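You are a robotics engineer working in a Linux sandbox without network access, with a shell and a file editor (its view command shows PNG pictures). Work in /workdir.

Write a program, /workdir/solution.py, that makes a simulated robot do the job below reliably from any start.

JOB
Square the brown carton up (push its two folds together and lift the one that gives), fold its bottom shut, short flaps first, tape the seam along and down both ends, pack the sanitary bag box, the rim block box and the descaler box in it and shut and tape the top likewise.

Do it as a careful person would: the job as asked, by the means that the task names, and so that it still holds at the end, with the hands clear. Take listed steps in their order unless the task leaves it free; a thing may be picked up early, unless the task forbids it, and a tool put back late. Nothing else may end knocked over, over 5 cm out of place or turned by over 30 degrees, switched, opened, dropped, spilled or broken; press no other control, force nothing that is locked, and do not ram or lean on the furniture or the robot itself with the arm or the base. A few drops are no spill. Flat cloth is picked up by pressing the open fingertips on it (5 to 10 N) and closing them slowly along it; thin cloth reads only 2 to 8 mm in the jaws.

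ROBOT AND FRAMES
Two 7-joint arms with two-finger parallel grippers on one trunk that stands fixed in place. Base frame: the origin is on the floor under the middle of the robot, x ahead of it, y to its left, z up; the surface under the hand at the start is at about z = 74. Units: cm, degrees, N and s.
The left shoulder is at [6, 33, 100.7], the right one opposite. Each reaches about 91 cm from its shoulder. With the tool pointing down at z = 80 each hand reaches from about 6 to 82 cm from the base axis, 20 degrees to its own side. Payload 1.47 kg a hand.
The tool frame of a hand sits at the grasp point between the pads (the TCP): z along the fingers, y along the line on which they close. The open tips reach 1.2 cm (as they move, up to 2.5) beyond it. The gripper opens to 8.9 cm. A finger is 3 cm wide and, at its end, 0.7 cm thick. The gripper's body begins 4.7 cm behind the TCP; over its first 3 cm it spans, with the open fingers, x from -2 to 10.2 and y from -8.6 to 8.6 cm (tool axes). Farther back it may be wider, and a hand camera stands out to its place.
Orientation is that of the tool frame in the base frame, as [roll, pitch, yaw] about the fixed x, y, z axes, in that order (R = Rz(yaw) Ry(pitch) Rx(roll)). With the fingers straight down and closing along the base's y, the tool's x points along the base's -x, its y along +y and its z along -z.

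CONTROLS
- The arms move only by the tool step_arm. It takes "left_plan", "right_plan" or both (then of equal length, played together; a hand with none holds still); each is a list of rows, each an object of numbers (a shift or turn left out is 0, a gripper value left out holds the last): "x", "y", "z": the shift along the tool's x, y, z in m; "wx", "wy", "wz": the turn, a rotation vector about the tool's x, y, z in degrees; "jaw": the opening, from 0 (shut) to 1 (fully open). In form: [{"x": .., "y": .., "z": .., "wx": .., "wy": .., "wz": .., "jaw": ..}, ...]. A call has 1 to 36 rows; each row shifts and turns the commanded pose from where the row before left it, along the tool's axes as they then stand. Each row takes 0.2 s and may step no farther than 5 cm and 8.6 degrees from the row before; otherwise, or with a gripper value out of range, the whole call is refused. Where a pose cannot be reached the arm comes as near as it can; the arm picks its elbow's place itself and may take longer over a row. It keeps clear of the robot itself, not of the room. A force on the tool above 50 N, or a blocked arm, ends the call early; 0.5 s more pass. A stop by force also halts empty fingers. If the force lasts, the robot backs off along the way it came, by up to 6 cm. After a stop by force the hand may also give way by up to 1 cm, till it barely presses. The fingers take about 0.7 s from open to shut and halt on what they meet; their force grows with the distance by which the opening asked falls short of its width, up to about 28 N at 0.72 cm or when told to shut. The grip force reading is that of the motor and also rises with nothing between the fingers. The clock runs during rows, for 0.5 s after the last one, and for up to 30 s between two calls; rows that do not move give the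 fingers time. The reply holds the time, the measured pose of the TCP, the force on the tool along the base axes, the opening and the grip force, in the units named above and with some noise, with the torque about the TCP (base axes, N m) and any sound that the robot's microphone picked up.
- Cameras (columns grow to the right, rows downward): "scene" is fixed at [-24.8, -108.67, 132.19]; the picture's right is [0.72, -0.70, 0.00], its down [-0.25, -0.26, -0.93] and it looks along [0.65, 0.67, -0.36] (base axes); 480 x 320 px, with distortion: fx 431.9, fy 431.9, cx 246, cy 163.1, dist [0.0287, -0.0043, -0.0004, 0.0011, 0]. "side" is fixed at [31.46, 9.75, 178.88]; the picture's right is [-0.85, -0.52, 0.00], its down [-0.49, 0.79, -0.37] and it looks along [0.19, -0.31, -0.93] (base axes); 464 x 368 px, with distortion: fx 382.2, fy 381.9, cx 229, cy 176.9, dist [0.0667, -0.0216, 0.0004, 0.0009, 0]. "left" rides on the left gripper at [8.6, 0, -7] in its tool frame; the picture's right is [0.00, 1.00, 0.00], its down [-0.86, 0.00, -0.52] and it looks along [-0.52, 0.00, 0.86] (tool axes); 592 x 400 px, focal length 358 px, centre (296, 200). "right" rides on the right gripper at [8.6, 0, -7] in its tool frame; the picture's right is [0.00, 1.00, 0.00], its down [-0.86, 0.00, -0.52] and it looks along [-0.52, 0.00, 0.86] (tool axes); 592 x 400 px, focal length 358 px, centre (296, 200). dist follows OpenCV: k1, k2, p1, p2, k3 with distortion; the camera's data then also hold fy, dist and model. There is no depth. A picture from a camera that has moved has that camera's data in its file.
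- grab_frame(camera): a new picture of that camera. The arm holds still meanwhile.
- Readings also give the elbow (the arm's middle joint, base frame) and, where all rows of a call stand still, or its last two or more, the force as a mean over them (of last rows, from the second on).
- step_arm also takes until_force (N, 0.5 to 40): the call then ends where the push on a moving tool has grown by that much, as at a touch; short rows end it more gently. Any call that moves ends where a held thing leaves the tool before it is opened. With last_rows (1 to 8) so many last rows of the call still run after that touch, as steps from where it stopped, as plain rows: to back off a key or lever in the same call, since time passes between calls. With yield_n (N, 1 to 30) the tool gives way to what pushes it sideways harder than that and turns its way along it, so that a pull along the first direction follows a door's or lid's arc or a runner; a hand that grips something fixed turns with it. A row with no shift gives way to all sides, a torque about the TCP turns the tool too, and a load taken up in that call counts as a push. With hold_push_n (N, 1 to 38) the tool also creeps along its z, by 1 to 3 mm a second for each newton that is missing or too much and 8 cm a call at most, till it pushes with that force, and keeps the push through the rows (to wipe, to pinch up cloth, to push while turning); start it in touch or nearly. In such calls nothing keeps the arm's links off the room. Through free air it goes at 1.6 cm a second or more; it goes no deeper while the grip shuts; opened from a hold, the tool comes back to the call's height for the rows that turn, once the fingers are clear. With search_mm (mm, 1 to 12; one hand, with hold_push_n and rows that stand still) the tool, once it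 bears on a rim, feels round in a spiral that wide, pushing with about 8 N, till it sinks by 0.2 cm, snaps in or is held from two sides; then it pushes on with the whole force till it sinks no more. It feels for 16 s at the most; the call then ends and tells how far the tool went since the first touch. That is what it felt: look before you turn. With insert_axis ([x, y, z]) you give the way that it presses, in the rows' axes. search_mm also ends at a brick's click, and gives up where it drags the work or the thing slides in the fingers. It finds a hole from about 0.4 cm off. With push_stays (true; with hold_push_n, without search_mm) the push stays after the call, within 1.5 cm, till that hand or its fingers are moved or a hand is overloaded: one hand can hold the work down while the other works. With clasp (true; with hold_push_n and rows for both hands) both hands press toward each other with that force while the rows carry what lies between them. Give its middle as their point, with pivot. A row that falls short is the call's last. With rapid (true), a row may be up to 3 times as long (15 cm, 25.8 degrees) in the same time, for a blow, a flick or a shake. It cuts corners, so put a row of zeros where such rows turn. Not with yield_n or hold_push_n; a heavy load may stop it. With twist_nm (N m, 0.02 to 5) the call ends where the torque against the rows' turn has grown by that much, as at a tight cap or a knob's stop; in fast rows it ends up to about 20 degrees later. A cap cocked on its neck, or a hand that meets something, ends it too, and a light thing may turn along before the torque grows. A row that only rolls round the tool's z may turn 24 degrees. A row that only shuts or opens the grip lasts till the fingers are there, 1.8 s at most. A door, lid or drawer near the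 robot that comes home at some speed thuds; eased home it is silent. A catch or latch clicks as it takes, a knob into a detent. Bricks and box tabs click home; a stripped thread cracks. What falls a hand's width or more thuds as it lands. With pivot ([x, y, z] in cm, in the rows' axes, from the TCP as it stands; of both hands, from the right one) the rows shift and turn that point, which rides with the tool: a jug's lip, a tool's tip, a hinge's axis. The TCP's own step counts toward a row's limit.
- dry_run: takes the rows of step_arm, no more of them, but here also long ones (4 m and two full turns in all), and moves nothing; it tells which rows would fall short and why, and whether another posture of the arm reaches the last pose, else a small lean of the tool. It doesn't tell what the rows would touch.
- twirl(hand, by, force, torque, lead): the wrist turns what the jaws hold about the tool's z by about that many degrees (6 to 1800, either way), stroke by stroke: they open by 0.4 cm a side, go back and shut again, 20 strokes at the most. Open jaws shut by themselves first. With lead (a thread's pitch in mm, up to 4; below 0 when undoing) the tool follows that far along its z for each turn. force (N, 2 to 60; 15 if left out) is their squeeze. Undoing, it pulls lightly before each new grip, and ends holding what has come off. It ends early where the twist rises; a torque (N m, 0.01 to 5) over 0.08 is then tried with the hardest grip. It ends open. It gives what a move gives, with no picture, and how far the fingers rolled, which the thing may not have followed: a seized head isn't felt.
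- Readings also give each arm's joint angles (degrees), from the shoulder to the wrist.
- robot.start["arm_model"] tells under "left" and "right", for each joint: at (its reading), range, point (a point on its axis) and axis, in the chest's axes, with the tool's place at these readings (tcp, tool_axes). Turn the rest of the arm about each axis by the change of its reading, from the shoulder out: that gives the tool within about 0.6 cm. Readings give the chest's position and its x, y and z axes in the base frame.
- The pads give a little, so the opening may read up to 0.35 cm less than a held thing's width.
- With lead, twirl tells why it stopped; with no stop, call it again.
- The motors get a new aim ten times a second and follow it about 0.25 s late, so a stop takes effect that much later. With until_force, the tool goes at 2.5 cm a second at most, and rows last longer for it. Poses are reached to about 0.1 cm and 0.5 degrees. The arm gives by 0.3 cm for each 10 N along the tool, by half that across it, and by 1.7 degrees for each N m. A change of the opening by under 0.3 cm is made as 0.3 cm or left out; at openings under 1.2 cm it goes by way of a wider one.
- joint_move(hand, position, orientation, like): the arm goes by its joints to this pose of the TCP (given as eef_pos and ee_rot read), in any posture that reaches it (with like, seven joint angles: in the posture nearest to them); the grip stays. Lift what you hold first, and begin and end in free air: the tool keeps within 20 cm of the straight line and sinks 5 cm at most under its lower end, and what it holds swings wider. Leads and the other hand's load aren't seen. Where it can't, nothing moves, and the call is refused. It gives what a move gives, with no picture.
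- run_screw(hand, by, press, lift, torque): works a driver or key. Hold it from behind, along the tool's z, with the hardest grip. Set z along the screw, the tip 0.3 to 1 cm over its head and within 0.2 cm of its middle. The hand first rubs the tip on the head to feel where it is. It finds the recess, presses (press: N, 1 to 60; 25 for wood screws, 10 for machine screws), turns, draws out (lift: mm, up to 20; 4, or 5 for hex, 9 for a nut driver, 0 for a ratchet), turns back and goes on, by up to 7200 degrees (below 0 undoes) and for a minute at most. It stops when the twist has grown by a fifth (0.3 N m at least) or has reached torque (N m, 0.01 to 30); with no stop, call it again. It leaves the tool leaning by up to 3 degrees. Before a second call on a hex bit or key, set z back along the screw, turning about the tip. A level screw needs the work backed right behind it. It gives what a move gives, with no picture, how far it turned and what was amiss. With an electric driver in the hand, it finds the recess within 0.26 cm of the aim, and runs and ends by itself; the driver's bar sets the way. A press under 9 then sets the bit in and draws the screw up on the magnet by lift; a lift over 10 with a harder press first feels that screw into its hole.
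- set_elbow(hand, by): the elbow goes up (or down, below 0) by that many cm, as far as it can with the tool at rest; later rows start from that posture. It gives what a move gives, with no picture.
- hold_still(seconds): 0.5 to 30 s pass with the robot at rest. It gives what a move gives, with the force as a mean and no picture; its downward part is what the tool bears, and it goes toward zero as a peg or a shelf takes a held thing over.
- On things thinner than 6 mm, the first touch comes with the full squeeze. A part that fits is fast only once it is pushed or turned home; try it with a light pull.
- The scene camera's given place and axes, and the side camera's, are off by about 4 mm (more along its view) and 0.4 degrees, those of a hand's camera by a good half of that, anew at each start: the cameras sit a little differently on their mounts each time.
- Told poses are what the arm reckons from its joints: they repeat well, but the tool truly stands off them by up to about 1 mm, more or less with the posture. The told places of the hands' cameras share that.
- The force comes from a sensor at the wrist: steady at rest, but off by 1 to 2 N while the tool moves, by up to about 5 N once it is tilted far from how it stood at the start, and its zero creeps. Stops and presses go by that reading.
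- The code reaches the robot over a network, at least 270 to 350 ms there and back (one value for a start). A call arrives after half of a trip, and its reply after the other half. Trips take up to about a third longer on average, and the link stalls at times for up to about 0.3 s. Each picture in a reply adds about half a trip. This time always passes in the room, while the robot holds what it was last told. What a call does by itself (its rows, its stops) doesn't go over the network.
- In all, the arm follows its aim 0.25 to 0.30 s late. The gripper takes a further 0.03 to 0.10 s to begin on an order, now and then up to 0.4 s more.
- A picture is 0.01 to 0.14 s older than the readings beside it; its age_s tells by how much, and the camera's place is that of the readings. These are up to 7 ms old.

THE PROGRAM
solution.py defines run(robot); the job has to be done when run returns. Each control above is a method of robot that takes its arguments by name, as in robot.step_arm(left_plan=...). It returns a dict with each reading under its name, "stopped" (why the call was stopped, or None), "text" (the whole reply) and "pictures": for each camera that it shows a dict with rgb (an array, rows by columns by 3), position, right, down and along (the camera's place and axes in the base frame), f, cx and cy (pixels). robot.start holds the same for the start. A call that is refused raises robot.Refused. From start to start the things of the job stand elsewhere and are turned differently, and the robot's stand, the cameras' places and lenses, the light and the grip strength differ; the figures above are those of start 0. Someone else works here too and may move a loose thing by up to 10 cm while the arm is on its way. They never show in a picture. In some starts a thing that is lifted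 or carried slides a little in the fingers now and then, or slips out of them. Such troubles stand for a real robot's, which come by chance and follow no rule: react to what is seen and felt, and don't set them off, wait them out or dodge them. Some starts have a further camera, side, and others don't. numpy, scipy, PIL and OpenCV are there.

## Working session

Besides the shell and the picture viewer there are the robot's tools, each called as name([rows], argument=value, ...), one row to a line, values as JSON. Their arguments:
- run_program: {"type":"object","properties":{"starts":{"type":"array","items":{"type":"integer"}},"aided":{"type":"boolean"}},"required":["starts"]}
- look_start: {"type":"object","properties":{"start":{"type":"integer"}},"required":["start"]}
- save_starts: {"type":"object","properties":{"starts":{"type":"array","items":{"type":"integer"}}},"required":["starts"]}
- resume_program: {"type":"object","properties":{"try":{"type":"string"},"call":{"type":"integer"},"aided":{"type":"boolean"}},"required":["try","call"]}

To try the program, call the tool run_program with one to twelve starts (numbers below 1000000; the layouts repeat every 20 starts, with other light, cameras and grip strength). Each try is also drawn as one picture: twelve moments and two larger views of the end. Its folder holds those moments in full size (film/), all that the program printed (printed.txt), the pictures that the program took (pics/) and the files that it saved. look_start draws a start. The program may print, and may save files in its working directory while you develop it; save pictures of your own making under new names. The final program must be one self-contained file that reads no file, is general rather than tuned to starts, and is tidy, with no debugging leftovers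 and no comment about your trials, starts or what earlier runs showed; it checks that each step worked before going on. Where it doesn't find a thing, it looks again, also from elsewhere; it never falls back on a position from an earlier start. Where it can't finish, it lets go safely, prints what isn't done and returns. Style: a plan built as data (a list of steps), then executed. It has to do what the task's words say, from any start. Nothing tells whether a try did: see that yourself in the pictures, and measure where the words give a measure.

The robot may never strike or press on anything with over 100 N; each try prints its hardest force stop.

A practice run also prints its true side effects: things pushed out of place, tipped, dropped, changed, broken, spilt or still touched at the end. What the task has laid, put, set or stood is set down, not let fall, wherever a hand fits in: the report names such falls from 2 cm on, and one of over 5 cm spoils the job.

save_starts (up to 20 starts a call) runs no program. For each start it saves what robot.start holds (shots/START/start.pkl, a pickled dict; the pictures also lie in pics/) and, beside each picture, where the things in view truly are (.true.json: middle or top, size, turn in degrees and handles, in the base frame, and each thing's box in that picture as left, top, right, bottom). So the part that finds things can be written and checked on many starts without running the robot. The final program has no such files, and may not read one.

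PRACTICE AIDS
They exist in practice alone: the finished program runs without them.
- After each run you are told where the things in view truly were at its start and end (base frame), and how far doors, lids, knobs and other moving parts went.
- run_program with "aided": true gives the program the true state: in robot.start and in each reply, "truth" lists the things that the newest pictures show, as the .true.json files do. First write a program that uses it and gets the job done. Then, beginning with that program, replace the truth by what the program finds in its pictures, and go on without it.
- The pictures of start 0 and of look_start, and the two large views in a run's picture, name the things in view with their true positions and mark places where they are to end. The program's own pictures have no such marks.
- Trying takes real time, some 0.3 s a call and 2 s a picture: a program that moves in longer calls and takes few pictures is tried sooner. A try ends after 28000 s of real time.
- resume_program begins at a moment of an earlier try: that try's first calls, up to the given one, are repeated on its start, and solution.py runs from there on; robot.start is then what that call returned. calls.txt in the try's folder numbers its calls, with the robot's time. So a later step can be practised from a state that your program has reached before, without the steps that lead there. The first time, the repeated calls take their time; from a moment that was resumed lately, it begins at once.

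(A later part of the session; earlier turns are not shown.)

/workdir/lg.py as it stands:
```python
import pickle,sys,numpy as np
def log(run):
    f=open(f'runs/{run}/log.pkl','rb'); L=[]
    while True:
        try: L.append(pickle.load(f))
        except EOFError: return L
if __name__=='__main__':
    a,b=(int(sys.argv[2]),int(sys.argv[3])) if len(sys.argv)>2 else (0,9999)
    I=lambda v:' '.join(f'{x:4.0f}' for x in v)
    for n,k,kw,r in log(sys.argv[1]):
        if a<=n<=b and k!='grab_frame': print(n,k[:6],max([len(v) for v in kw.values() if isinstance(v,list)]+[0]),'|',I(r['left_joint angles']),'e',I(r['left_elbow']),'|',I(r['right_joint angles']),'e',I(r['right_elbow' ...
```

run_program(starts=[3,9,14], aided=true)

```text
start 3: the program ran to its end; ended at 772 s after 331 calls; force stops 0; side effects: none; picture: runs/058_start3/film.png
truly, at the start (base frame, cm): brown carton middle [41.5, -14.0, 74.2], turned -88.0 degrees; sanitary bag box middle [55.2, 9.5, 75.4], turned 135.0 degrees; brown carton inside top [37.1, -14.1, 82.8], turned -88.0 degrees; rim block box middle [28.0, 12.6, 76.0], turned 157.0 degrees; descaler box middle [40.5, 8.8, 76.3], turned -140.0 degrees; carton leaflet middle [70.0, -21.2, 87.3], turned -88.0 degrees; brown carton back top flap middle [51.4, -30.7, 75.2], turned to 0.0 degrees (shut 90.0, open 0.0); brown carton right top flap middle [51.1, -34.2, 74.5], turned to -0.0 degrees (shut 90.0, open 0.0); brown carton back wall middle [42.0, -30.9, 75.2], turned to 178.0 degrees (shut 90.0, open 0.0); brown carton right wall middle [42.1, -34.5, 74.5], turned to 2.0 degrees (shut 90.0, open 0.0); red tape gun middle [46.8, -52.1, 76.9], turned 6.0 degrees; brown carton front top flap middle [50.9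, -13.7, 74.2], turned to 0.0 degrees (shut 90.0, open 0.0); brown carton left top flap middle [50.4, -10.2, 74.9], turned to 0.0 degrees (shut 90.0, open 0.0); brown carton back bottom flap middle [32.6, -31.2, 75.2], turned to 0.0 degrees (shut 90.0, open 0.0); brown carton right bottom flap middle [33.1, -34.7, 74.5], turned to -0.0 degrees (shut 90.0, open 0.0); brown carton left wall middle [41.4, -10.5, 74.9], turned to 2.0 degrees (shut 90.0, open 0.0)
truly, at the end (base frame, cm): brown carton middle [50.0, -24.4, 79.2], turned -122.0 degrees; sanitary bag box middle [46.5, -13.0, 76.1], turned 147.0 degrees; brown carton inside top [42.7, -19.7, 74.8], turned -122.0 degrees; rim block box middle [38.0, -26.7, 76.7], turned 149.0 degrees; descaler box middle [42.3, -19.7, 76.6], turned 147.0 degrees; brown carton right top flap middle [38.3, -26.5, 83.9], turned to 90.0 degrees (shut 90.0, open 0.0); brown carton left top flap middle [46.8, -13.3, 83.9], turned to 90.0 degrees (shut 90.0, open 0.0); brown carton back top flap middle [38.7, -17.8, 84.3], turned to 90.3 degrees (shut 90.0, open 0.0); brown carton front top flap middle [46.4, -22.1, 84.3], turned to 90.2 degrees (shut 90.0, open 0.0); brown carton right wall middle [36.1, -30.3, 79.2], turned to 88.3 degrees (shut 90.0, open 0.0); brown carton left wall middle [49.0, -9.6, 79.2], turned to 88.3 degrees (shut 90.0, open 0.0); red tape gun middle [46.8, -52.0, 76.9], turned 6.0 degrees; brown carton back wall middle [35.1, -15.5, 79.2], turned to 91.7 degrees (shut 90.0, open 0.0)
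truly, parts that move: brown carton back top flap turns from 90 (shut) to 0 (open) degrees: 0 at the start, -47.7 to 90.3 on the way, 90.3 at the end; brown carton right top flap turns from 90 (shut) to 0 (open) degrees: -0 at the start, -0 to 118.1 on the way, 90 at the end; brown carton back wall turns from 90 (shut) to 0 (open) degrees: 178 at the start, 45 to 178 on the way, 91.7 at the end; brown carton right wall turns from 90 (shut) to 0 (open) degrees: 2 at the start, 2 to 135 on the way, 88.3 at the end; brown carton front top flap turns from 90 (shut) to 0 (open) degrees: 0 at the start, -50.4 to 90.3 on the way, 90.2 at the end; brown carton left top flap turns from 90 (shut) to 0 (open) degrees: 0 at the start, -0.2 to 118.5 on the way, 90 at the end; brown carton back bottom flap turns from 90 (shut) to 0 (open) degrees: 0 at the start, -8.2 to 90.3 on the way, 90 at the end; brown carton right bottom flap turns from 90 (shut) to 0 (open) degrees: -0 at the start, -0.2 to 120.5 on the way, 89.7 at the end
The carton is packed, shut and taped.
t 771 C[ 42.5 -19.9  79.2] e239 az1.0 th88 b:90,89,90,89 t:90,90,90,90

start 9: the program ran to its end; ended at 129 s after 67 calls; force stops 0; side effects: none; picture: runs/058_start9/film.png
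truly, at the start (base frame, cm): brown carton middle [42.9, -20.4, 74.2], turned -101.0 degrees; sanitary bag box middle [60.0, 4.9, 75.4], turned 159.0 degrees; brown carton inside top [38.5, -19.6, 82.8], turned -101.0 degrees; rim block box middle [34.3, 7.2, 76.0], turned 123.0 degrees; descaler box middle [48.5, 3.6, 76.3], turned -96.0 degrees; brown carton left wall middle [43.6, -17.0, 74.9], turned to 2.0 degrees (shut 90.0, open 0.0); brown carton left bottom flap middle [34.8, -15.3, 74.9], turned to 0.0 degrees (shut 90.0, open 0.0); brown carton left top flap middle [52.4, -18.7, 74.9], turned to 0.0 degrees (shut 90.0, open 0.0); brown carton back wall middle [39.7, -37.1, 75.2], turned to 178.0 degrees (shut 90.0, open 0.0); brown carton front bottom flap middle [33.7, -18.7, 74.2], turned to 0.0 degrees (shut 90.0, open 0.0); brown carton back bottom flap middle [30.5, -35.3, 75.2], turned to 0.0 degrees (shut 90.0, open 0.0); brown carton right wall middle [39.0, -40.6, 74.5], turned to 2.0 degrees (shut 90.0, open 0.0); brown carton front top flap middle [52.1, -22.2, 74.2], turned to 0.0 degrees (shut 90.0, open 0.0); brown carton right bottom flap middle [30.2, -38.9, 74.5], turned to -0.0 degrees (shut 90.0, open 0.0); brown carton back top flap middle [48.9, -38.9, 75.2], turned to 0.0 degrees (shut 90.0, open 0.0); brown carton right top flap middle [47.9, -42.3, 74.5], turned to -0.0 degrees (shut 90.0, open 0.0)
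truly, at the end (base frame, cm): brown carton middle [44.4, -20.7, 74.2], turned -92.0 degrees; sanitary bag box middle [60.0, 4.9, 75.4], turned 159.0 degrees; brown carton inside top [39.9, -20.5, 82.8], turned -92.0 degrees; rim block box middle [34.3, 7.2, 76.0], turned 123.0 degrees; descaler box middle [48.5, 3.6, 76.3], turned -96.0 degrees; brown carton back bottom flap middle [34.6, -32.5, 86.5], turned to 0.1 degrees (shut 90.0, open 0.0); brown carton back wall middle [44.0, -32.8, 86.5], turned to 135.5 degrees (shut 90.0, open 0.0); brown carton left bottom flap middle [35.6, -14.3, 80.5], turned to 0.1 degrees (shut 90.0, open 0.0); brown carton right bottom flap middle [34.8, -38.5, 80.2], turned to 0.2 degrees (shut 90.0, open 0.0); brown carton left wall middle [44.6, -14.6, 80.5], turned to 44.5 degrees (shut 90.0, open 0.0); brown carton front bottom flap middle [35.0, -20.4, 74.2], turned to 0.0 degrees (shut 90.0, open 0.0); brown carton back top flap middle [53.4, -33.1, 86.5], turned to 0.1 degrees (shut 90.0, open 0.0); brown carton right wall middle [43.8, -38.9, 80.2], turned to 44.5 degrees (shut 90.0, open 0.0); brown carton left top flap middle [53.5, -14.9, 80.5], turned to 0.1 degrees (shut 90.0, open 0.0); brown carton right top flap middle [52.8, -39.1, 80.2], turned to -0.0 degrees (shut 90.0, open 0.0)
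truly, parts that move: brown carton left wall turns from 90 (shut) to 0 (open) degrees: 2 at the start, 2 to 105.6 on the way, 44.5 at the end; brown carton left bottom flap turns from 90 (shut) to 0 (open) degrees: 0 at the start, 0 to 0.1 on the way, 0.1 at the end; brown carton left top flap turns from 90 (shut) to 0 (open) degrees: 0 at the start, 0 to 0.1 on the way, 0.1 at the end; brown carton back wall turns from 90 (shut) to 0 (open) degrees: 178 at the start, 74.4 to 178 on the way, 135.5 at the end; brown carton front bottom flap turns from 90 (shut) to 0 (open) degrees: 0 at the start, 0 to 0.1 on the way, 0 at the end; brown carton back bottom flap turns from 90 (shut) to 0 (open) degrees: 0 at the start, 0 to 0.1 on the way, 0.1 at the end; brown carton right wall turns from 90 (shut) to 0 (open) degrees: 2 at the start, 2 to 105.6 on the way, 44.5 at the end; brown carton front top flap turns from 90 (shut) to 0 (open) degrees: 0 at the start, 0 to 0.5 on the way, 0.5 at the end
Could not stand the carton up: the left hand fell short by 2.3 cm and 11 degrees.
Could not let go: the left hand fell short by 2.9 cm and -0 degrees.
Could not stand the carton up: the left hand fell short by 2.5 cm and 12 degrees.
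Could not let go: the left hand fell short by 2.7 cm and -0 degrees.
Could not let go: the left hand fell short by 1.9 cm and -0 degrees.
Not done: make room at the folds; push the folds together and lift the one that gives; stand the carton up; square the carton; fold the short bottom flaps in; fold the long bottom flaps shut; take the
t 128 C[ 44.2 -26.8  80.3] e268 az-0.0 th44 b:0,0,0,0 t:0,0,0,0

start 14: the program ran to its end; ended at 1001 s after 429 calls; force stops 1, the hardest at 50 N; side effects: none; picture: runs/058_start14/film.png
truly, at the start (base frame, cm): brown carton middle [36.4, -9.8, 74.2], turned -82.0 degrees; sanitary bag box middle [53.8, 19.7, 75.4], turned -136.0 degrees; brown carton inside top [32.0, -10.4, 82.8], turned -82.0 degrees; rim block box middle [30.8, 17.2, 76.0], turned -96.0 degrees; descaler box middle [40.8, 20.8, 76.3], turned -34.0 degrees; brown carton back top flap middle [48.1, -25.2, 75.2], turned to 0.0 degrees (shut 90.0, open 0.0); brown carton back wall middle [38.8, -26.6, 75.2], turned to 178.0 degrees (shut 90.0, open 0.0); brown carton front top flap middle [45.7, -8.4, 74.2], turned to 0.0 degrees (shut 90.0, open 0.0); brown carton right top flap middle [48.2, -28.8, 74.5], turned to -0.0 degrees (shut 90.0, open 0.0); carton leaflet middle [66.4, -10.8, 87.3], turned -86.0 degrees; brown carton right wall middle [39.4, -30.1, 74.5], turned to 2.0 degrees (shut 90.0, open 0.0); brown carton left top flap middle [44.8, -5.0, 74.9], turned to 0.0 degrees (shut 90.0, open 0.0); brown carton left wall middle [35.9, -6.3, 74.9], turned to 2.0 degrees (shut 90.0, open 0.0); brown carton back bottom flap middle [29.6, -27.9, 75.2], turned to 0.0 degrees (shut 90.0, open 0.0); brown carton front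 bottom flap middle [27.1, -11.1, 74.2], turned to 0.0 degrees (shut 90.0, open 0.0); brown carton right bottom flap middle [30.4, -31.3, 74.5], turned to -0.0 degrees (shut 90.0, open 0.0)
truly, at the end (base frame, cm): brown carton middle [49.5, -25.4, 79.2], turned -122.0 degrees; brown carton right top flap middle [37.8, -27.7, 83.9], turned to 90.0 degrees (shut 90.0, open 0.0); brown carton left top flap middle [46.2, -14.4, 83.9], turned to 90.0 degrees (shut 90.0, open 0.0); brown carton front top flap middle [45.8, -23.1, 84.3], turned to 90.2 degrees (shut 90.0, open 0.0); brown carton back top flap middle [38.1, -19.0, 84.3], turned to 90.3 degrees (shut 90.0, open 0.0); brown carton right wall middle [35.6, -31.4, 79.2], turned to 88.3 degrees (shut 90.0, open 0.0); brown carton left wall middle [48.3, -10.7, 79.2], turned to 88.3 degrees (shut 90.0, open 0.0); red tape gun middle [47.0, -50.3, 76.9], turned -2.0 degrees; brown carton back wall middle [34.5, -16.7, 79.2], turned to 91.7 degrees (shut 90.0, open 0.0)
truly, parts that move: brown carton back top flap turns from 90 (shut) to 0 (open) degrees: 0 at the start, -47 to 90.3 on the way, 90.3 at the end; brown carton back wall turns from 90 (shut) to 0 (open) degrees: 178 at the start, 45 to 178 on the way, 91.7 at the end; brown carton front top flap turns from 90 (shut) to 0 (open) degrees: 0 at the start, -50.6 to 90.3 on the way, 90.2 at the end; brown carton right top flap turns from 90 (shut) to 0 (open) degrees: -0 at the start, -0 to 120.7 on the way, 90 at the end; brown carton right wall turns from 90 (shut) to 0 (open) degrees: 2 at the start, 2 to 135 on the way, 88.3 at the end; brown carton left top flap turns from 90 (shut) to 0 (open) degrees: 0 at the start, -0.6 to 116.4 on the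 way, 90 at the end; brown carton left wall turns from 90 (shut) to 0 (open) degrees: 2 at the start, 2 to 135 on the way, 88.3 at the end; brown carton back bottom flap turns from 90 (shut) to 0 (open) degrees: 0 at the start, -8 to 90.3 on the way, 90 at the end
Could not push the folds together and lift the one that gives: a move was stopped: stopped in row 25 (left hand): the force on the tool passed its limit at 50 N (the readings are from after the stop);
Could not check the top seam: the tape does not run all along the seam and down both ends.
The carton is packed, shut and taped.
t 1000 C[ 42.  -21.   79.2] e239 az1.0 th88 b:90,89,90,89 t:90,90,90,90
```

```bash
cd /workdir; cut -c1-170 runs/058_start3/dev.txt
```

```text
## find the things call 1 t=1
cal left 9 [-0.   0.1  0.1  0.1 -0.  -0. ] 1.3
cal right 3 [-0.2  0.1  0.  -0.   0.1 -0. ] 0.4
  saw1 flat a0.96 err[ 0.1 -0.1] -0.5  | C[ 41.8 -22.4  74.7] e272 az-0.0 th2 b:0,0,0,0 t:0,0,0,0
  sanitary [55.2  9.6 75.4] 135 a0.97 err[-0.1  0.1  0. ] -0.3
  rim bloc [28.  12.7 76. ] 158 a0.95 err[-0.   0.1  0. ] 1.2
  descaler [40.5  8.9 76.3] -140 a0.93 err[0.  0.1 0. ] -0.4
  red tape [ 46.8 -51.9  76.9] 7 a0.86 err[0.  0.2 0. ] 0.5
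## make room at the folds call 16 t=30
drag [ 41.8 -22.5 271.3] [ 43.8 -20.  258. ] [2.1] [2.3]
  pressed 41 L[-2  3 10] R[-4  2 16] w4.8,5.0 C[ 41.8 -22.5  74.7] e272 az-0.0 th2 b:0,0,0,0 t:0,0,0,0 
  saw2 flat a0.97 err[-0.1  0. ] 0.3  | C[ 43.7 -20.   74.7] e258 az-0.0 th2 b:0,0,0,0 t:0,0,0,0
## push the folds together and lift the one that gives call 27 t=54
  touch 65 L[1 8 2] R[-1 -8 -1] w4.9,4.8 C[ 43.8 -20.   74.7] e258 az-0.0 th2 b:0,0,0,0 t:0,0,0,0 
  crack 68 L[ 4 24  1] R[ -4 -24   0] w4.9,4.8 C[ 43.9 -19.7  75.5] e258 az-0.0 th6 b:0,0,0,0 t:0,0,0,0 
  open 75 L[0 2 0] R[ 0 -2 -1] w4.8,4.8 C[ 43.8 -20.1  89.7] e259 az-0.0 th106 b:0,0,0,0 t:0,0,0,0 
  saw3 lying a0.97 err[-0.1  0. ] 0.1 th47 [1 1 3 2] | C[ 44.1 -18.7  80.3] e258 az-0.0 th45 b:0,0,0,0 t:0,0,0,0
## stand the carton up call 41 t=96
  pinched 107 L[-1 -1  0] R[0 0 0] w0.4,8.8 C[ 44.  -18.8  79.6] e258 az-0.1 th36 b:0,0,-8,0 t:2,0,0,0 
  turned 114 L[0 0 0] R[0 0 0] w0.4,8.8 C[ 44.2 -19.9  82. ] e258 az-1.0 th57 b:0,0,-3,0 t:1,0,0,0 
  saw4 standing a0.96 err[ 0.  -0.2] 0.9 th55 [-1  3 -2  0] | C[ 39.6 -21.6  87.6] e257 az-1.0 th56 b:0,0,-1,0 t:1,0,0,0
## square the carton call 54 t=125
  pinch 133 L[0 1 0] R[0 0 0] w0.4,0.4 C[ 39.3 -21.6  87.7] e257 az-1.0 th55 b:0,0,-1,0 t:1,0,0,0 
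  over 143 L[-3 -3  0] R[ 3  4 -1] w0.4,0.4 C[ 39.2 -21.9  88.6] e257 az-1.0 th135 b:0,0,-1,0 t:1,0,0,0 
  saw5 standing a0.96 err[0.1 0.1] 1.6 th89 [ 0  2 -1  0] | C[ 43.8 -20.5  87.6] e238 az-1.0 th91 b:0,0,-1,0 t:1,0,0,0
## fold the short bottom flaps in call 68 t=158
  creased 170 L[0 0 5] R[1 1 4] w0.0,0.0 C[ 43.8 -20.4  87.6] e238 az-1.0 th90 b:0,120,-1,116 t:0,0,0,0 
  saw6 standing a0.96 err[0. 0.] 1.9 th88 [ 0 62 -1 56] | C[ 43.8 -20.4  87.6] e238 az-1.0 th90 b:0,71,-1,69 t:1,0,0,0
## fold the long bottom flaps shut call 77 t=188
   q [  11   23    0  108   78  104 -132] [ -18  -29   13  144   82   63 -107]
  kept 204 L[0 0 0] R[0 0 3] w0.4,0.0 C[ 43.8 -20.4  87.6] e239 az-1.0 th89 b:0,98,-1,103 t:1,0,0,0 
  45 207 L[0 0 3] R[0 0 3] w0.4,0.0 C[ 43.8 -20.4  87.6] e239 az-1.0 th89 b:44,98,-1,103 t:1,0,0,0 
  far 90 222 L[ 1 -1  3] R[-3 -3 14] w0.4,0.0 C[ 43.7 -20.4  87.7] e239 az-1.0 th89 b:59,90,90,90 t:1,0,1,0 
   q [ 62   1  10 120 -90  38 111] [ -3   7  18 110   8  74  42]
  held 238 L[-2  3 15] R[ 2 -2 11] w0.0,0.0 C[ 43.9 -19.9  87.6] e237 az-1.0 th88 b:85,90,90,90 t:0,0,3,0 
  saw7 standing a0.98 err[-0.5  0.7] 0.4 th87 [91 90 94 90] | C[ 44.  -20.   87.6] e237 az-1.0 th88 b:85,90,90,90 t:0,0,4,0
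  saw8 standing a0.98 err[-0.1  0.1] 0.6 th89 [94 89 91 93] | C[ 44.  -20.   87.6] e237 az-1.0 th88 b:85,90,90,90 t:0,0,4,0
## take the tape gun for the bottom call 101 t=247
  red tape [ 46.9 -51.9  76.9] 6 a0.82 err[0.1 0.2 0. ] 0.3
  inhand a1.00 [-5.2 -1.8  0.2] 44.3 nominal [-5.2 -1.8  0.3] 44.0 err[0.1 0.1 0.2] [0.1 0.  0.1]
## tape the bottom seam call 114 t=271
   (-15.5, -4.9, 6) [0. 0.] at [-15.7  -0.2  -4.7] F [ 0.1 -0.6 -3.5] Ty 0.03 L 14.6 box[ 0.  -0.1] -1 gun0 
   q [  60   25    9  106 -109   39  127] [ -5  40  34  56  21 109  60]
   (-12, -4.9, 6) [0. 0.] at [-13.1  -0.   -4.6] F [-5.6  0.7 -0.7] Ty -0.08 L 14.5 box[0.2 0.1] 1 gun2 rip
   (-12, -4.9, 6) [0.4 0. ] at [-13.    0.1  -4.5] F [-7.1  1.1 -0.4] Ty -0.12 L 14.4 box[0.2 0.1] 1 gun1 
   (-12, -0.4, 8) [0.4 0. ] at [-12.7  -0.1  -0. ] F [-6.4  0.2  0. ] Ty -0.06 L 14.3 box[0.4 0.3] 1 gun1 rip
   (-11.6, 0.9, 18) [0.4 0. ] at [-11.3  -0.1   1.4] F [-0.   0.4  6.3] Ty -0.17 L 14.0 box[0.4 0.3] 1 gun1 rip
   (-11.6, 0.9, 18) [ 0.4 -0.2] at [-11.3  -0.1   1.4] F [ 0.8  0.7 10.4] Ty -0.31 L 13.3 box[0.4 0.3] 1 gun1 
   (-6.5, 0.9, 15) [ 0.4 -0.2] at [-6.7 -0.3  1.4] F [-2.   1.  10.7] Ty 0.09 L 13.4 box[0.4 0.3] 1 gun0 rip
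   (-6.5, 0.9, 15) [ 0.4 -0.2] at [-6.7 -0.3  1.4] F [-1.9  0.4 10.4] Ty -0.01 L 13.2 box[0.4 0.3] 1 gun0 
   (-1, 0.9, 15) [ 0.4 -0.2] at [-1.3 -0.3  1.4] F [-1.9  0.7 11.6] Ty 0.04 L 13.3 box[0.4 0.3] 1 gun0 rip, rip
   (-1, 0.9, 15) [ 0.4 -0.1] at [-1.1 -0.3  1.4] F [-1.6  0.5  9.5] Ty 0.09 L 13.4 box[0.4 0.3] 1 gun0 
   (4, 0.85, 24) [ 0.4 -0.1] at [ 3.9 -0.2  1.4] F [-0.5  0.8  9.4] Ty 0.0 L 15.1 box[0.4 0.2] 1 gun0 rip
   (4, 0.85, 24) [ 0.4 -0.1] at [ 3.9 -0.2  1.4] F [-1.4  0.6  7. ] Ty -0.02 L 14.7 box[0.4 0.2] 1 gun0 
   (8, 0.65, 36) [ 0.4 -0.1] at [ 7.7 -0.2  1.3] F [-1.1  0.2  8.8] Ty 0.06 L 14.6 box[0.4 0.2] 1 gun0 rip, rip
   (8, 0.65, 36) [ 0.4 -0.1] at [ 7.7 -0.2  1.3] F [-1.2  0.4  8.4] Ty 0.01 L 14.8 box[0.4 0.2] 1 gun0 
   (11.8, 0.4, 45) [ 0.4 -0.1] at [11.5 -0.1  1.3] F [-1.   0.8  8. ] Ty -0.06 L 14.7 box[0.4 0.2] 1 gun0 rip, rip
   (11.8, 0.4, 45) [ 0.4 -0.2] at [11.5 -0.1  1.2] F [ 0.4  1.8 11.5] Ty -0.16 L 14.4 box[0.4 0.1] 1 gun0 
   (12.2, -0.6, 60) [ 0.4 -0.2] at [13.5 -0.3 -1.2] F [ 9.   0.1 -0.3] Ty -0.13 L 15.4 box[0.2 0.2] 2 gun1 rip
   (12.2, -0.6, 60) [ 0.5 -0.2] at [13.5 -0.3 -1.2] F [ 8.4  0.1 -2. ] Ty 0.02 L 15.3 box[0.2 0.2] 2 gun0 
   (12.2, -4.3, 60) [ 0.5 -0.2] at [13.5 -0.2 -4.9] F [ 8.7  0.6 -0.4] Ty -0.2 L 15.2 box[0.2 0.2] 2 gun1 rip
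   (12.2, -4.3, 50) [ 0.5 -0.2] at [13.5 -0.1 -4.8] F [ 5.9  0.7 -1.7] Ty -0.16 L 14.9 box[0.2 0.2] 2 gun1 
   (12.4, -4.3, 42) [ 0.5 -0.2] at [13.5 -0.1 -4.7] F [ 4.8  0.7 -1.9] Ty -0.08 L 14.8 box[0.2 0.2] 2 gun1 snap
   (np.float64(16.432896457954914), 3.5, np.float64(42.0)) [0. 0.] at [16.3 -0.1  3.7] F [-0.1  0.9 -0.9] Ty -0.03 L 14.7 box[0.2 0.2] 2 gun1 
## put the tape gun back after the bottom call 138 t=322
  inhand a0.94 [-5.3 -1.8  0.2] 46.3 nominal [-5.2 -1.8  0.3] 44.0 err[0.  0.2 0.1] [0.1 0.1 0.2]
  gun down 332 L[0 0 0] R[ 1  0 -2] w0.0,2.2 C[ 42.9 -19.6  87.6] e239 az-1.0 th88 b:90,90,90,90 t:1,0,3,0 
  red tape [ 46.9 -51.7  76.9] 6 a0.72 err[0.  0.1 0. ] 0.2
## check the bottom seam call 147 t=340
  saw9 standing a0.96 err[0.1 0.1] 1.7 th85 [90 80 92 94] | C[ 42.9 -19.6  87.6] e239 az-1.0 th88 b:90,90,90,90 t:1,0,0,0
  tape (-10, 0.2) [0.195, 0.23]
  tape (-6, 0.2) [0.207, 0.229]
  tape (-2, 0.2) [0.215, 0.227]
  tape (2, 0.2) [0.226, 0.23]
  tape (6, 0.2) [0.222, 0.218]
  tape (10, 0.2) [0.174, 0.22]
  tape (-12.35, -2) [0.088]
  tape (12.35, -2) [0.11]
## turn the carton over call 152 t=349
  clasped 359 L[ 4 14  1] R[ -3 -14  -2] w7.2,7.2 C[ 43.2 -19.4  87.7] e240 az-1.0 th88 b:90,90,90,90 t:1,0,0,0 
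  spin 368 L[ 2 10 -4] R[ -2 -10   2] w7.3,7.2 C[ 44.5 -20.4  86.2] e260 az-0.1 th88 b:90,90,90,90 t:1,0,0,0 
   q [ 22  32  -2 121 105  82 -64] [-67  27  25 135  60  90 -67]
  spin 373 L[ 1 11  3] R[ -3 -10   5] w7.2,7.2 C[ 42.6 -20.1  82.8] e259 az0.9 th88 b:90,90,90,89 t:1,0,0,0 
   q [  33   29   -8  118   89   62 -142] [ -68   18   35  139   50   68 -150]
  saw10 upright a0.97 err[0.1 0.1] 0.1 th90 [0 3 1 1] | C[ 42.7 -19.9  79.2] e239 az1.0 th88 b:90,89,90,89 t:1,0,0,0
## spread the long flaps call 169 t=390
   q [  69   14  -11   96   -4   60 -151] [-33  -2  42 110   9  81  38]
  spread 403 L[ 6 -2  3] R[-5  2  2] w0.0,0.0 C[ 42.8 -19.8  79.2] e239 az1.0 th88 b:90,89,90,89 t:-50,0,-47,0 
  saw11 upright a0.95 err[-0.1  0.1] -0.9 th91 [-22   3 -26   1] | C[ 42.8 -19.9  79.2] e239 az1.0 th88 b:90,89,90,89 t:-25,0,-24,0
## pack the sanitary bag box call 178 t=418
  sanitary [55.2  9.6 75.4] 134 a0.97 err[-0.   0.1  0. ] -0.6
  grip 14.2 5.43
  inhand a0.99 [ 0.5 -0.   2.1] 15.3 nominal [ 0.6 -0.   1.7] 14.0 err[ 0.  -0.1 -0.4] 
  down 448 L[0 0 0] R[ 0  0 -1] w5.4,8.9 C[ 42.8 -19.9  79.2] e239 az1.0 th88 b:90,89,90,89 t:-25,0,-24,0 
  sanitary [ 43.3 -18.   76.1] 148 a0.99 err[-0.1 -0.   0.1] -0.1
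  in box [-1.8  0.3] 0
## push the sanitary bag box aside call 197 t=454
  pushed 462 L[0 0 0] R[ 0  0 -1] w0.0,8.9 C[ 42.8 -19.9  79.2] e239 az1.0 th88 b:90,89,90,89 t:-25,0,-24,0 
  sanitary [ 46.7 -12.9  76.1] 147 a0.99 err[-0.   0.1  0. ] -0.2
  in box [-8.   0.2] -1
## pack the rim block box call 203 t=467
  rim bloc [27.9 12.7 76. ] 157 a0.97 err[-0.1  0.1  0. ] -0.3
  grip 16.6 5.2
  inhand a0.97 [0.6 0.  1.7] 14.9 nominal [0.6 0.  1.4] 14.0 err[ 0.1 -0.1 -0.3] 
  down 498 L[ 0  0 -1] R[0 0 0] w5.2,8.9 C[ 42.8 -19.9  79.2] e239 az1.0 th88 b:90,89,90,89 t:-25,0,-24,0 
  rim bloc [ 41.2 -21.5  76.7] 148 a0.98 err[0.  0.2 0.1] 0.1
  in box [2.3 0.3] 0
## push the rim block box aside call 222 t=505
  pushed 514 L[0 0 0] R[0 0 0] w0.0,8.9 C[ 42.8 -19.9  79.2] e239 az1.0 th88 b:90,89,90,89 t:-25,0,-24,0 
  rim bloc [ 38.1 -26.5  76.7] 151 a0.94 err[-0.1  0.   0. ] 0.6
  in box [8.1 0.3] 3
## pack the descaler box call 228 t=518
  descaler [40.5  8.9 76.3] 39 a0.87 err[-0.   0.1  0. ] -0.7
  grip 17.6 4.52
  inhand a0.98 [-0.3 -0.   2.2] 14.5 nominal [-0.6 -0.   1.7] 14.0 err[-0.2  0.1 -0.5] 
  down 549 L[ 0  0 -2] R[ 0  0 -1] w4.5,8.9 C[ 42.8 -19.9  79.2] e239 az1.0 th88 b:90,89,90,89 t:-25,0,-24,0 
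  descaler [ 42.4 -19.5  77. ] 148 a0.99 err[-0.1  0.1  0.3] -0.3
  in box [-0.1  0.4] 0
## fold the short top flaps in call 247 t=555
  creased 566 L[1 0 5] R[2 2 3] w0.0,0.0 C[ 42.8 -19.9  79.2] e239 az1.0 th88 b:90,89,90,89 t:-25,117,-24,117 
  saw12 upright a0.89 err[-0.1  0.1] -1.4 th91 [-22  69 -26  51] | C[ 42.8 -19.9  79.2] e239 az1.0 th88 b:90,89,90,89 t:-25,70,-24,70
## fold the long top flaps shut call 256 t=584
   q [  12   31   -1  110   74  104 -156] [ -16  -25   16  153   93   56 -121]
  kept 622 L[ 1 -1  2] R[-1  0  2] w0.4,0.0 C[ 42.8 -19.8  79.2] e239 az1.0 th88 b:90,89,90,89 t:-25,97,-13,102 
  45 627 L[ 2 -1  3] R[0 0 2] w0.4,0.0 C[ 42.8 -19.8  79.2] e239 az1.0 th88 b:90,89,90,89 t:-25,97,44,102 
  far 90 641 L[0 3 1] R[-5 -4 13] w0.4,0.0 C[ 42.5 -19.7  79.2] e239 az1.0 th88 b:90,89,90,89 t:90,90,59,90 
   q [  65    5    8  126 -105   39  128] [  0  11  16 120   9  60  43]
  held 658 L[-3  6 16] R[-3 -3 12] w0.0,0.0 C[ 42.6 -19.6  79.2] e239 az1.0 th88 b:90,89,90,89 t:90,90,86,90 
  saw13 upright a0.99 err[-0.3  0.2] -0.9 th91 [93 90 95 91] | C[ 42.6 -19.7  79.2] e239 az1.0 th88 b:90,89,90,89 t:90,90,86,90
  saw14 upright a0.99 err[-0.2  0.1] -1.1 th92 [91 90 96 93] | C[ 42.6 -19.7  79.2] e239 az1.0 th88 b:90,89,90,89 t:90,90,86,90
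## take the tape gun for the top call 280 t=668
  red tape [ 47.  -51.8  76.9] 6 a0.82 err[0.1 0.1 0. ] 0.4
  inhand a1.00 [-5.2 -1.8  0.2] 44.7 nominal [-5.2 -1.8  0.3] 44.0 err[0.1 0.1 0.1] [0.1 0.  0. ]
## tape the top seam call 293 t=692
   (-15.5, -4.9, 6) [0. 0.] at [-15.7  -0.1  -4.8] F [ 0.   0.2 -0.7] Ty -0.01 L 16.1 box[-0.  -0.2] 1 gun0 
   q [  67   31    2  109 -119   40  142] [-10  36  35  77  20  95  52]
   (-12, -4.9, 6) [0. 0.] at [-13.2  -0.1  -4.7] F [-5.9 -0.2 -1. ] Ty -0.08 L 14.9 box[ 0.1 -0.2] 1 gun0 rip
   (-12, -4.9, 6) [0.4 0. ] at [-13.1  -0.   -4.6] F [-7.5 -0.4 -0.6] Ty -0.13 L 14.3 box[ 0.2 -0.2] 1 gun-0 
   (-12, -0.4, 8) [0.4 0. ] at [-12.9  -0.   -0.1] F [-6.5  0.4  0.4] Ty -0.09 L 14.1 box[ 0.2 -0.3] 1 gun0 rip
   (-11.6, 0.9, 18) [0.4 0. ] at [-12.    0.    1.3] F [-3.3  0.3  3.6] Ty -0.04 L 14.6 box[ 0.2 -0.3] 1 gun0 rip
   (-11.6, 0.9, 18) [ 0.4 -0.4] at [-12.2  -0.1   1.2] F [-3.   0.4  7.4] Ty -0.06 L 13.9 box[ 0.2 -0.3] 1 gun0 
   (-6.5, 0.9, 15) [ 0.4 -0.4] at [-7.  -0.2  1.3] F [-1.1  0.3 12.9] Ty 0.04 L 13.9 box[ 0.2 -0.3] 1 gun0 rip
   (-6.5, 0.9, 15) [ 0.4 -0.2] at [-6.9 -0.2  1.3] F [-1.2  0.  10.8] Ty 0.07 L 13.8 box[ 0.2 -0.3] 1 gun0 
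   (-1, 0.9, 15) [ 0.4 -0.2] at [-1.2 -0.2  1.3] F [-1.2 -0.3 11. ] Ty -0.2 L 13.9 box[ 0.2 -0.3] 1 gun0 rip, rip
   (-1, 0.9, 15) [ 0.4 -0.2] at [-1.1 -0.1  1.4] F [-0.7  0.1  9.2] Ty -0.1 L 13.9 box[ 0.2 -0.3] 1 gun0 
   (4, 0.85, 24) [ 0.4 -0.2] at [ 3.9 -0.2  1.3] F [0.  0.6 9.4] Ty -0.01 L 17.0 box[ 0.2 -0.3] 1 gun-0 rip, rip
   (4, 0.85, 24) [ 0.4 -0.1] at [ 3.9 -0.2  1.3] F [-0.6  0.6  9.6] Ty -0.06 L 17.5 box[ 0.2 -0.3] 1 gun0 
   (8, 0.65, 36) [ 0.4 -0.1] at [ 7.7 -0.1  1.3] F [-0.6  0.   8.7] Ty -0.13 L 17.4 box[ 0.2 -0.3] 1 gun0 rip, rip
   (8, 0.65, 36) [ 0.4 -0.2] at [ 7.8 -0.1  1.3] F [-0.6  0.3  9. ] Ty -0.09 L 17.5 box[ 0.2 -0.3] 1 gun0 
   (11.8, 0.4, 45) [ 0.4 -0.2] at [11.4 -0.1  1.2] F [-0.8  0.3  9.5] Ty -0.01 L 17.6 box[ 0.2 -0.3] 1 gun-0 rip, rip
   (11.8, 0.4, 45) [ 0.4 -0.1] at [11.4 -0.1  1.2] F [-0.6  0.2  9.6] Ty -0.01 L 17.4 box[ 0.2 -0.3] 1 gun-0 
   (12.2, -0.6, 60) [ 0.4 -0.1] at [13.6 -0.2 -1.1] F [10.7 -0.2  0.8] Ty -0.12 L 17.4 box[ 0.2 -0.3] 1 gun0 rip
   (12.2, -0.6, 60) [ 0.7 -0.1] at [13.6 -0.2 -1.1] F [ 6.9 -0.1 -0.7] Ty -0.06 L 18.3 box[ 0.2 -0.3] 1 gun0 
   (12.2, -4.3, 60) [ 0.7 -0.1] at [13.6 -0.1 -4.7] F [6.6 0.2 0.4] Ty -0.07 L 18.2 box[ 0.2 -0.3] 1 gun1 rip
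   (12.2, -4.3, 50) [ 0.7 -0.1] at [13.5 -0.1 -4.6] F [ 6.4  0.1 -0.8] Ty 0.02 L 17.9 box[ 0.2 -0.3] 1 gun1 
   (12.4, -4.3, 42) [ 0.7 -0.1] at [13.6 -0.  -4.5] F [ 5.2  0.1 -0.7] Ty -0.06 L 17.6 box[ 0.2 -0.3] 1 gun1 snap
   (np.float64(16.58981550857673), 3.5, np.float64(42.0)) [0. 0.] at [16.5  0.   3.7] F [ 0.4  0.5 -0.5] Ty -0.03 L 17.3 box[ 0.2 -0.3] 1 gun1 
## put the tape gun back after the top call 317 t=743
  inhand a0.94 [-5.3 -1.8  0.2] 45.5 nominal [-5.2 -1.8  0.3] 44.0 err[-0.   0.2  0.1] [0.  0.1 0.1]
  gun down 754 L[0 0 0] R[ 0  0 -4] w0.0,2.2 C[ 42.5 -19.9  79.2] e239 az1.0 th88 b:90,89,90,89 t:90,90,90,90 
  red tape [ 46.8 -51.8  76.9] 6 a0.72 err[0.  0.2 0. ] 0.4
## check the top seam call 326 t=762
  saw15 upright a0.97 err[-0.1  0.2] -0.2 th90 [97 92 97 89] | C[ 42.5 -19.9  79.2] e239 az1.0 th88 b:90,89,90,89 t:90,90,90,90
  tape (-10, 0.2) [0.178, 0.233]
  tape (-6, 0.2) [0.201, 0.231]
  tape (-2, 0.2) [0.216, 0.225]
  tape (2, 0.2) [0.208, 0.224]
  tape (6, 0.2) [0.121, 0.222]
  tape (10, 0.2) [0.123, 0.22]
  tape (-12.35, -2) [0.08]
  tape (12.35, -2) [0.067]
The carton is packed, shut and taped.
t 771 C[ 42.5 -19.9  79.2] e239 az1.0 th88 b:90,89,90,89 t:90,90,90,90
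```

View /workdir/runs/058_start3/film.png

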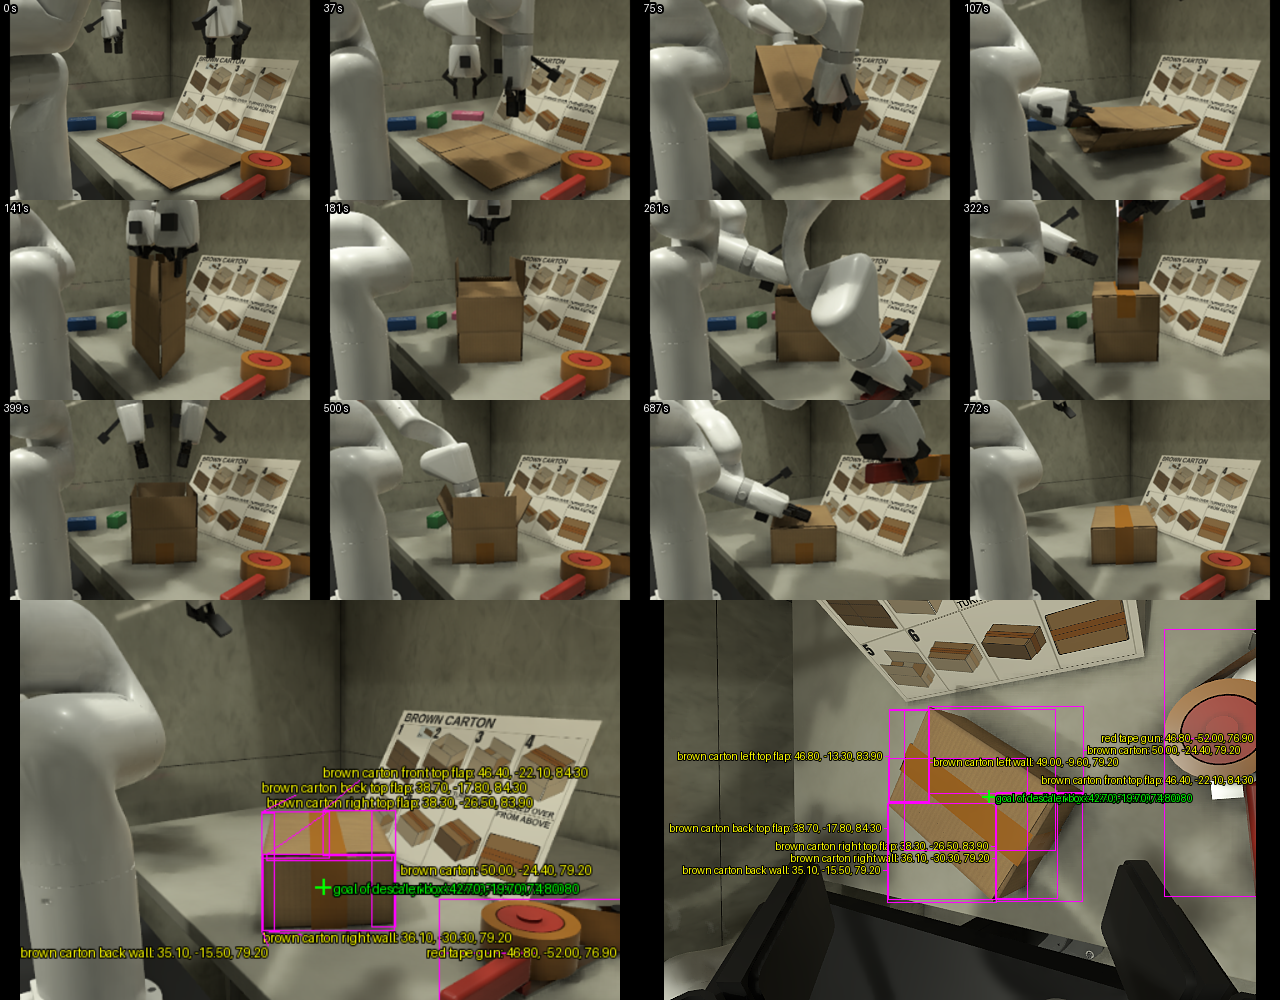

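```bash
cd /workdir; cut -c1-170 runs/058_start9/dev.txt | tail -n +9; python3 lg.py 058_start9 41 56; echo; grep -v "^   (" runs/058_start14/dev.txt | cut -c1-170 | sed -n '9,34p'; grep -n "tape (\|Could\|^##" runs/058_start14/dev.txt | tail -42 | cut -c1-100
```

```text
## make room at the folds call 16 t=27
drag [ 41.2 -29.  259.1] [ 44.2 -28.  268. ] [4.8] [2.4]
  pressed 37 L[-2  3 10] R[-4  2 16] w5.0,5.0 C[ 41.3 -28.9  74.7] e259 az-0.0 th2 b:0,0,0,0 t:0,0,0,0 
  saw2 flat a0.97 err[-0.1  0.2] 0.4  | C[ 44.1 -28.   74.7] e268 az-0.0 th2 b:0,0,0,0 t:0,0,0,0
## push the folds together and lift the one that gives call 27 t=50
  touch 61 L[-1  9  3] R[ 0 -8 -1] w4.9,4.9 C[ 44.1 -27.9  74.7] e268 az-0.0 th2 b:0,0,0,0 t:0,0,0,0 
  crack 63 L[ 0 23  0] R[  0 -23   0] w4.9,4.9 C[ 44.2 -27.7  75.5] e268 az-0.0 th6 b:0,0,0,0 t:0,0,0,0 
  open 71 L[0 2 0] R[ 0 -1  0] w4.9,4.9 C[ 44.2 -27.9  89.7] e268 az-0.0 th105 b:0,0,0,0 t:0,0,0,0 
  saw3 lying a0.98 err[-0.2  0.1] 0.3 th47 [1 2 2 3] | C[ 44.2 -26.8  80.3] e268 az-0.0 th44 b:0,0,0,0 t:0,0,0,0
## stand the carton up call 41 t=91
   refused left [ 43.5 -28.6   1.5 128.8  -1.5  35.   55.7] [  47.4   -0.6   35.   122.3 -108.6   46.    42.7] it found no way there; nothing moved
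Could not stand the carton up: the left hand fell short by 2.3 cm and 11 degrees.
  trouble 98 L[0 0 0] R[0 1 0] w8.9,8.9 C[ 44.2 -26.8  80.3] e268 az-0.0 th44 b:0,0,0,0 t:0,0,0,0 
   q [ 40  -3  41 122 -97  46  43] [-54 -23   0 115  45  93 -43]
## let go call 44 t=98
Could not let go: the left hand fell short by 2.9 cm and -0 degrees.
  trouble 103 L[0 0 0] R[0 1 0] w8.9,8.9 C[ 44.2 -26.8  80.3] e268 az-0.0 th44 b:0,0,0,0 t:0,0,0,0 
   q [ 40  -3  41 122 -97  46  43] [-48 -22  -5 113  43  94 -42]
## let go call 48 t=103
## see the carton call 51 t=107
  saw4 lying a0.98 err[-0.3  0. ] 0.2 th47 [0 2 2 4] | C[ 44.2 -26.8  80.3] e268 az-0.0 th44 b:0,0,0,0 t:0,0,0,0
## make room at the folds call 56 t=112
## push the folds together and lift the one that gives call 56 t=112
## stand the carton up call 56 t=112
   refused left [ 45.9 -26.8   0.8 127.5  -4.1  34.5  59.1] [  47.5   -0.6   35.   122.3 -108.6   46.    42.6] it found no way there; nothing moved
Could not stand the carton up: the left hand fell short by 2.5 cm and 12 degrees.
  trouble 119 L[1 0 0] R[0 1 0] w8.9,8.9 C[ 44.2 -26.8  80.3] e268 az-0.0 th44 b:0,0,0,0 t:0,0,0,0 
   q [ 44  -4  37 122 -96  45  43] [-55 -21   0 113  45  94 -44]
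## let go call 59 t=119
Could not let go: the left hand fell short by 2.7 cm and -0 degrees.
  trouble 124 L[0 0 0] R[0 1 0] w8.9,8.9 C[ 44.2 -26.8  80.3] e268 az-0.0 th44 b:0,0,0,0 t:0,0,0,0 
   q [ 44  -4  37 122 -95  45  43] [-48 -20  -6 111  43  95 -43]
## let go call 63 t=124
Could not let go: the left hand fell short by 1.9 cm and -0 degrees.
  trouble 128 L[0 0 0] R[0 1 0] w8.9,8.9 C[ 44.2 -26.8  80.3] e268 az-0.0 th44 b:0,0,0,0 t:0,0,0,0 
   q [ 44  -6  37 123 -94  45  42] [-41 -20 -13 108  40  95 -41]
Not done: make room at the folds; push the folds together and lift the one that gives; stand the carton up; square the carton; fold the short bottom flaps in; fold the lo
t 128 C[ 44.2 -26.8  80.3] e268 az-0.0 th44 b:0,0,0,0 t:0,0,0,0
43 step_a 18 |   40   -3   41  122  -97   46   43 e    6   29  130 |  -54  -23    0  115   45   93  -43 e    2  -28  130 
45 hold_s 0 |   40   -3   41  122  -97   46   43 e    6   29  130 |  -54  -23    0  115   45   93  -43 e    2  -28  130 
46 step_a 1 |   40   -3   41  122  -97   46   43 e    6   29  130 |  -54  -23    0  115   45   93  -43 e    2  -28  130 
47 step_a 3 |   40   -3   41  122  -97   46   43 e    6   29  130 |  -48  -22   -5  113   43   94  -42 e    1  -29  130 
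49 hold_s 0 |   40   -3   41  122  -97   46   43 e    6   29  130 |  -48  -22   -5  113   43   94  -42 e    1  -29  130 
50 step_a 1 |   40   -3   41  122  -97   46   43 e    6   29  130 |  -48  -22   -5  113   43   94  -42 e    1  -29  130 
51 step_a 3 |   40   -7   42  124  -94   45   43 e    4   30  130 |  -40  -21  -14  108   40   96  -40 e    1  -30  130 
52 joint_ 7 |   46  -27    1  128   -4   34   59 e   -0   39  129 |  -40  -21  -14  108   40   96  -40 e    1  -30  130 
53 joint_ 7 |   46  -27    1  128   -4   34   59 e   -0   39  129 |  -55  -21    0  113   45   94  -44 e    3  -29  130 
54 step_a 1 |   46  -27    1  128   -4   34   59 e   -0   39  129 |  -55  -21    0  113   45   94  -44 e    3  -28  130 

## make room at the folds call 16 t=30
drag [ 37.6 -17.7 278.6] [ 40.6 -20.2 268. ] [2.3] [2.]
  pressed 41 L[1 1 7] R[-1  0 13] w4.9,5.1 C[ 37.6 -18.2  74.7] e279 az-0.0 th2 b:0,0,0,0 t:0,0,0,0 
  saw2 flat a0.96 err[0.1 0.2] -0.2  | C[ 40.3 -20.5  74.7] e269 az-0.0 th2 b:0,0,0,0 t:0,0,0,0
## push the folds together and lift the one that gives call 27 t=54
  touch 65 L[-1  9  4] R[  0 -10  -1] w4.9,4.8 C[ 40.3 -20.2  74.7] e269 az-0.0 th2 b:0,0,0,0 t:0,0,0,0 
  crack 68 L[ 0 27  0] R[ -1 -28   0] w4.8,4.8 C[ 40.4 -19.9  75.5] e269 az-0.0 th6 b:0,0,0,0 t:0,0,0,0 
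   STOP stopped in row 25 (left hand): the force on the tool passed its limit at 50 N (the readings are from after the stop); the commanded pose is now the me
Could not push the folds together and lift the one that gives: a move was stopped: stopped in row 25 (left hand): the force on the tool passed its limit at 50 N (the read
  trouble 74 L[ 0  3 -1] R[ 0 -2  0] w4.8,4.8 C[ 40.5 -20.4  84.5] e269 az-0.0 th59 b:0,0,0,0 t:0,0,0,0 
   q [ 20   9  22 126   4  42 127] [-65 -15  50 149  28  46  56]
## let go call 34 t=74
## see the carton call 37 t=81
  saw3 flat a0.95 err[0.2 0.1] -0.1  | C[ 45.  -24.2  75.1] e279 az-0.0 th5 b:1,1,0,0 t:0,0,0,0
## make room at the folds call 42 t=88
drag [ 45.2 -24.2 278.5] [ 41.2 -17.7 268. ] [4.8] [2.6]
  pressed 97 L[-2  2  7] R[-2  0 12] w4.9,5.0 C[ 45.  -24.2  74.7] e279 az-0.0 th2 b:1,0,0,0 t:0,0,0,0 
  saw4 flat a0.97 err[0.1 0.3] 0.1  | C[ 41.1 -17.6  74.7] e268 az-0.0 th2 b:1,0,0,0 t:0,0,0,0
## push the folds together and lift the one that gives call 53 t=110
  touch 123 L[-2 11  5] R[ -1 -11   0] w4.9,4.8 C[ 41.1 -17.   74.7] e268 az-0.0 th2 b:1,0,0,0 t:0,0,0,0 
  crack 125 L[ 1 29  1] R[ -1 -31   1] w4.9,4.8 C[ 41.2 -16.9  75.5] e268 az-0.0 th6 b:1,0,0,0 t:0,0,0,0 
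  open 133 L[ 0  2 -1] R[ 0 -1 -1] w4.8,4.8 C[ 41.1 -17.4  89.7] e268 az-0.0 th106 b:1,0,0,0 t:0,0,0,0 
  saw5 lying a0.97 err[-0.2  0.1] -0.2 th50 [-2  1  7  3] | C[ 41.2 -15.9  80.4] e268 az-0.0 th45 b:0,0,0,0 t:0,0,0,0
## stand the carton up call 67 t=154
  pinched 167 L[0 2 0] R[0 0 0] w0.4,8.8 C[ 40.9 -15.2  80.2] e268 az-0.1 th39 b:0,0,-8,0 t:2,0,0,0 
  turned 174 L[ 0  1 -1] R[0 0 0] w0.4,8.8 C[ 34.8 -21.7  91. ] e267 az-1.0 th57 b:0,0,-3,0 t:1,0,0,0 
89:  tape (6, 0.2) [0.203, 0.213]
90:  tape (10, 0.2) [0.17, 0.208]
91:  tape (-12.35, -2) [0.108]
92:  tape (12.35, -2) [0.123]
93:## turn the carton over call 178 t=418
100:## spread the long flaps call 194 t=460
104:## pack the sanitary bag box call 203 t=487
111:## push the sanitary bag box aside call 222 t=526
115:## pack the rim block box call 228 t=540
122:## push the rim block box aside call 247 t=579
126:## pack the descaler box call 253 t=593
133:## fold the short top flaps in call 272 t=631
136:## fold the long top flaps shut call 281 t=660
145:## take the tape gun for the top call 305 t=747
148:## tape the top seam call 318 t=774
172:## put the tape gun back after the top call 342 t=826
176:## check the top seam call 351 t=845
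178:  tape (-10, 0.2) [0.183, 0.217]
179:  tape (-6, 0.2) [0.191, 0.214]
180:  tape (-2, 0.2) [0.197, 0.217]
181:  tape (2, 0.2) [0.194, 0.21]
182:  tape (6, 0.2) [0.144, 0.203]
183:  tape (10, 0.2) [0.142, 0.196]
184:  tape (-12.35, -2) [0.1]
185:  tape (12.35, -2) [0.027]
186:Could not check the top seam: the tape does not run all along the seam and down both ends.
189:## let go call 357 t=854
190:## see the carton call 360 t=860
192:## fold the short top flaps in call 365 t=864
193:## fold the long top flaps shut call 365 t=864
199:## take the tape gun for the top call 379 t=896
202:## tape the top seam call 392 t=922
225:## put the tape gun back after the top call 415 t=972
229:## check the top seam call 424 t=990
231:  tape (-10, 0.2) [0.179, 0.218]
232:  tape (-6, 0.2) [0.19, 0.215]
233:  tape (-2, 0.2) [0.201, 0.213]
234:  tape (2, 0.2) [0.195, 0.208]
235:  tape (6, 0.2) [0.143, 0.205]
236:  tape (10, 0.2) [0.141, 0.195]
237:  tape (-12.35, -2) [0.091]
238:  tape (12.35, -2) [0.037]
```

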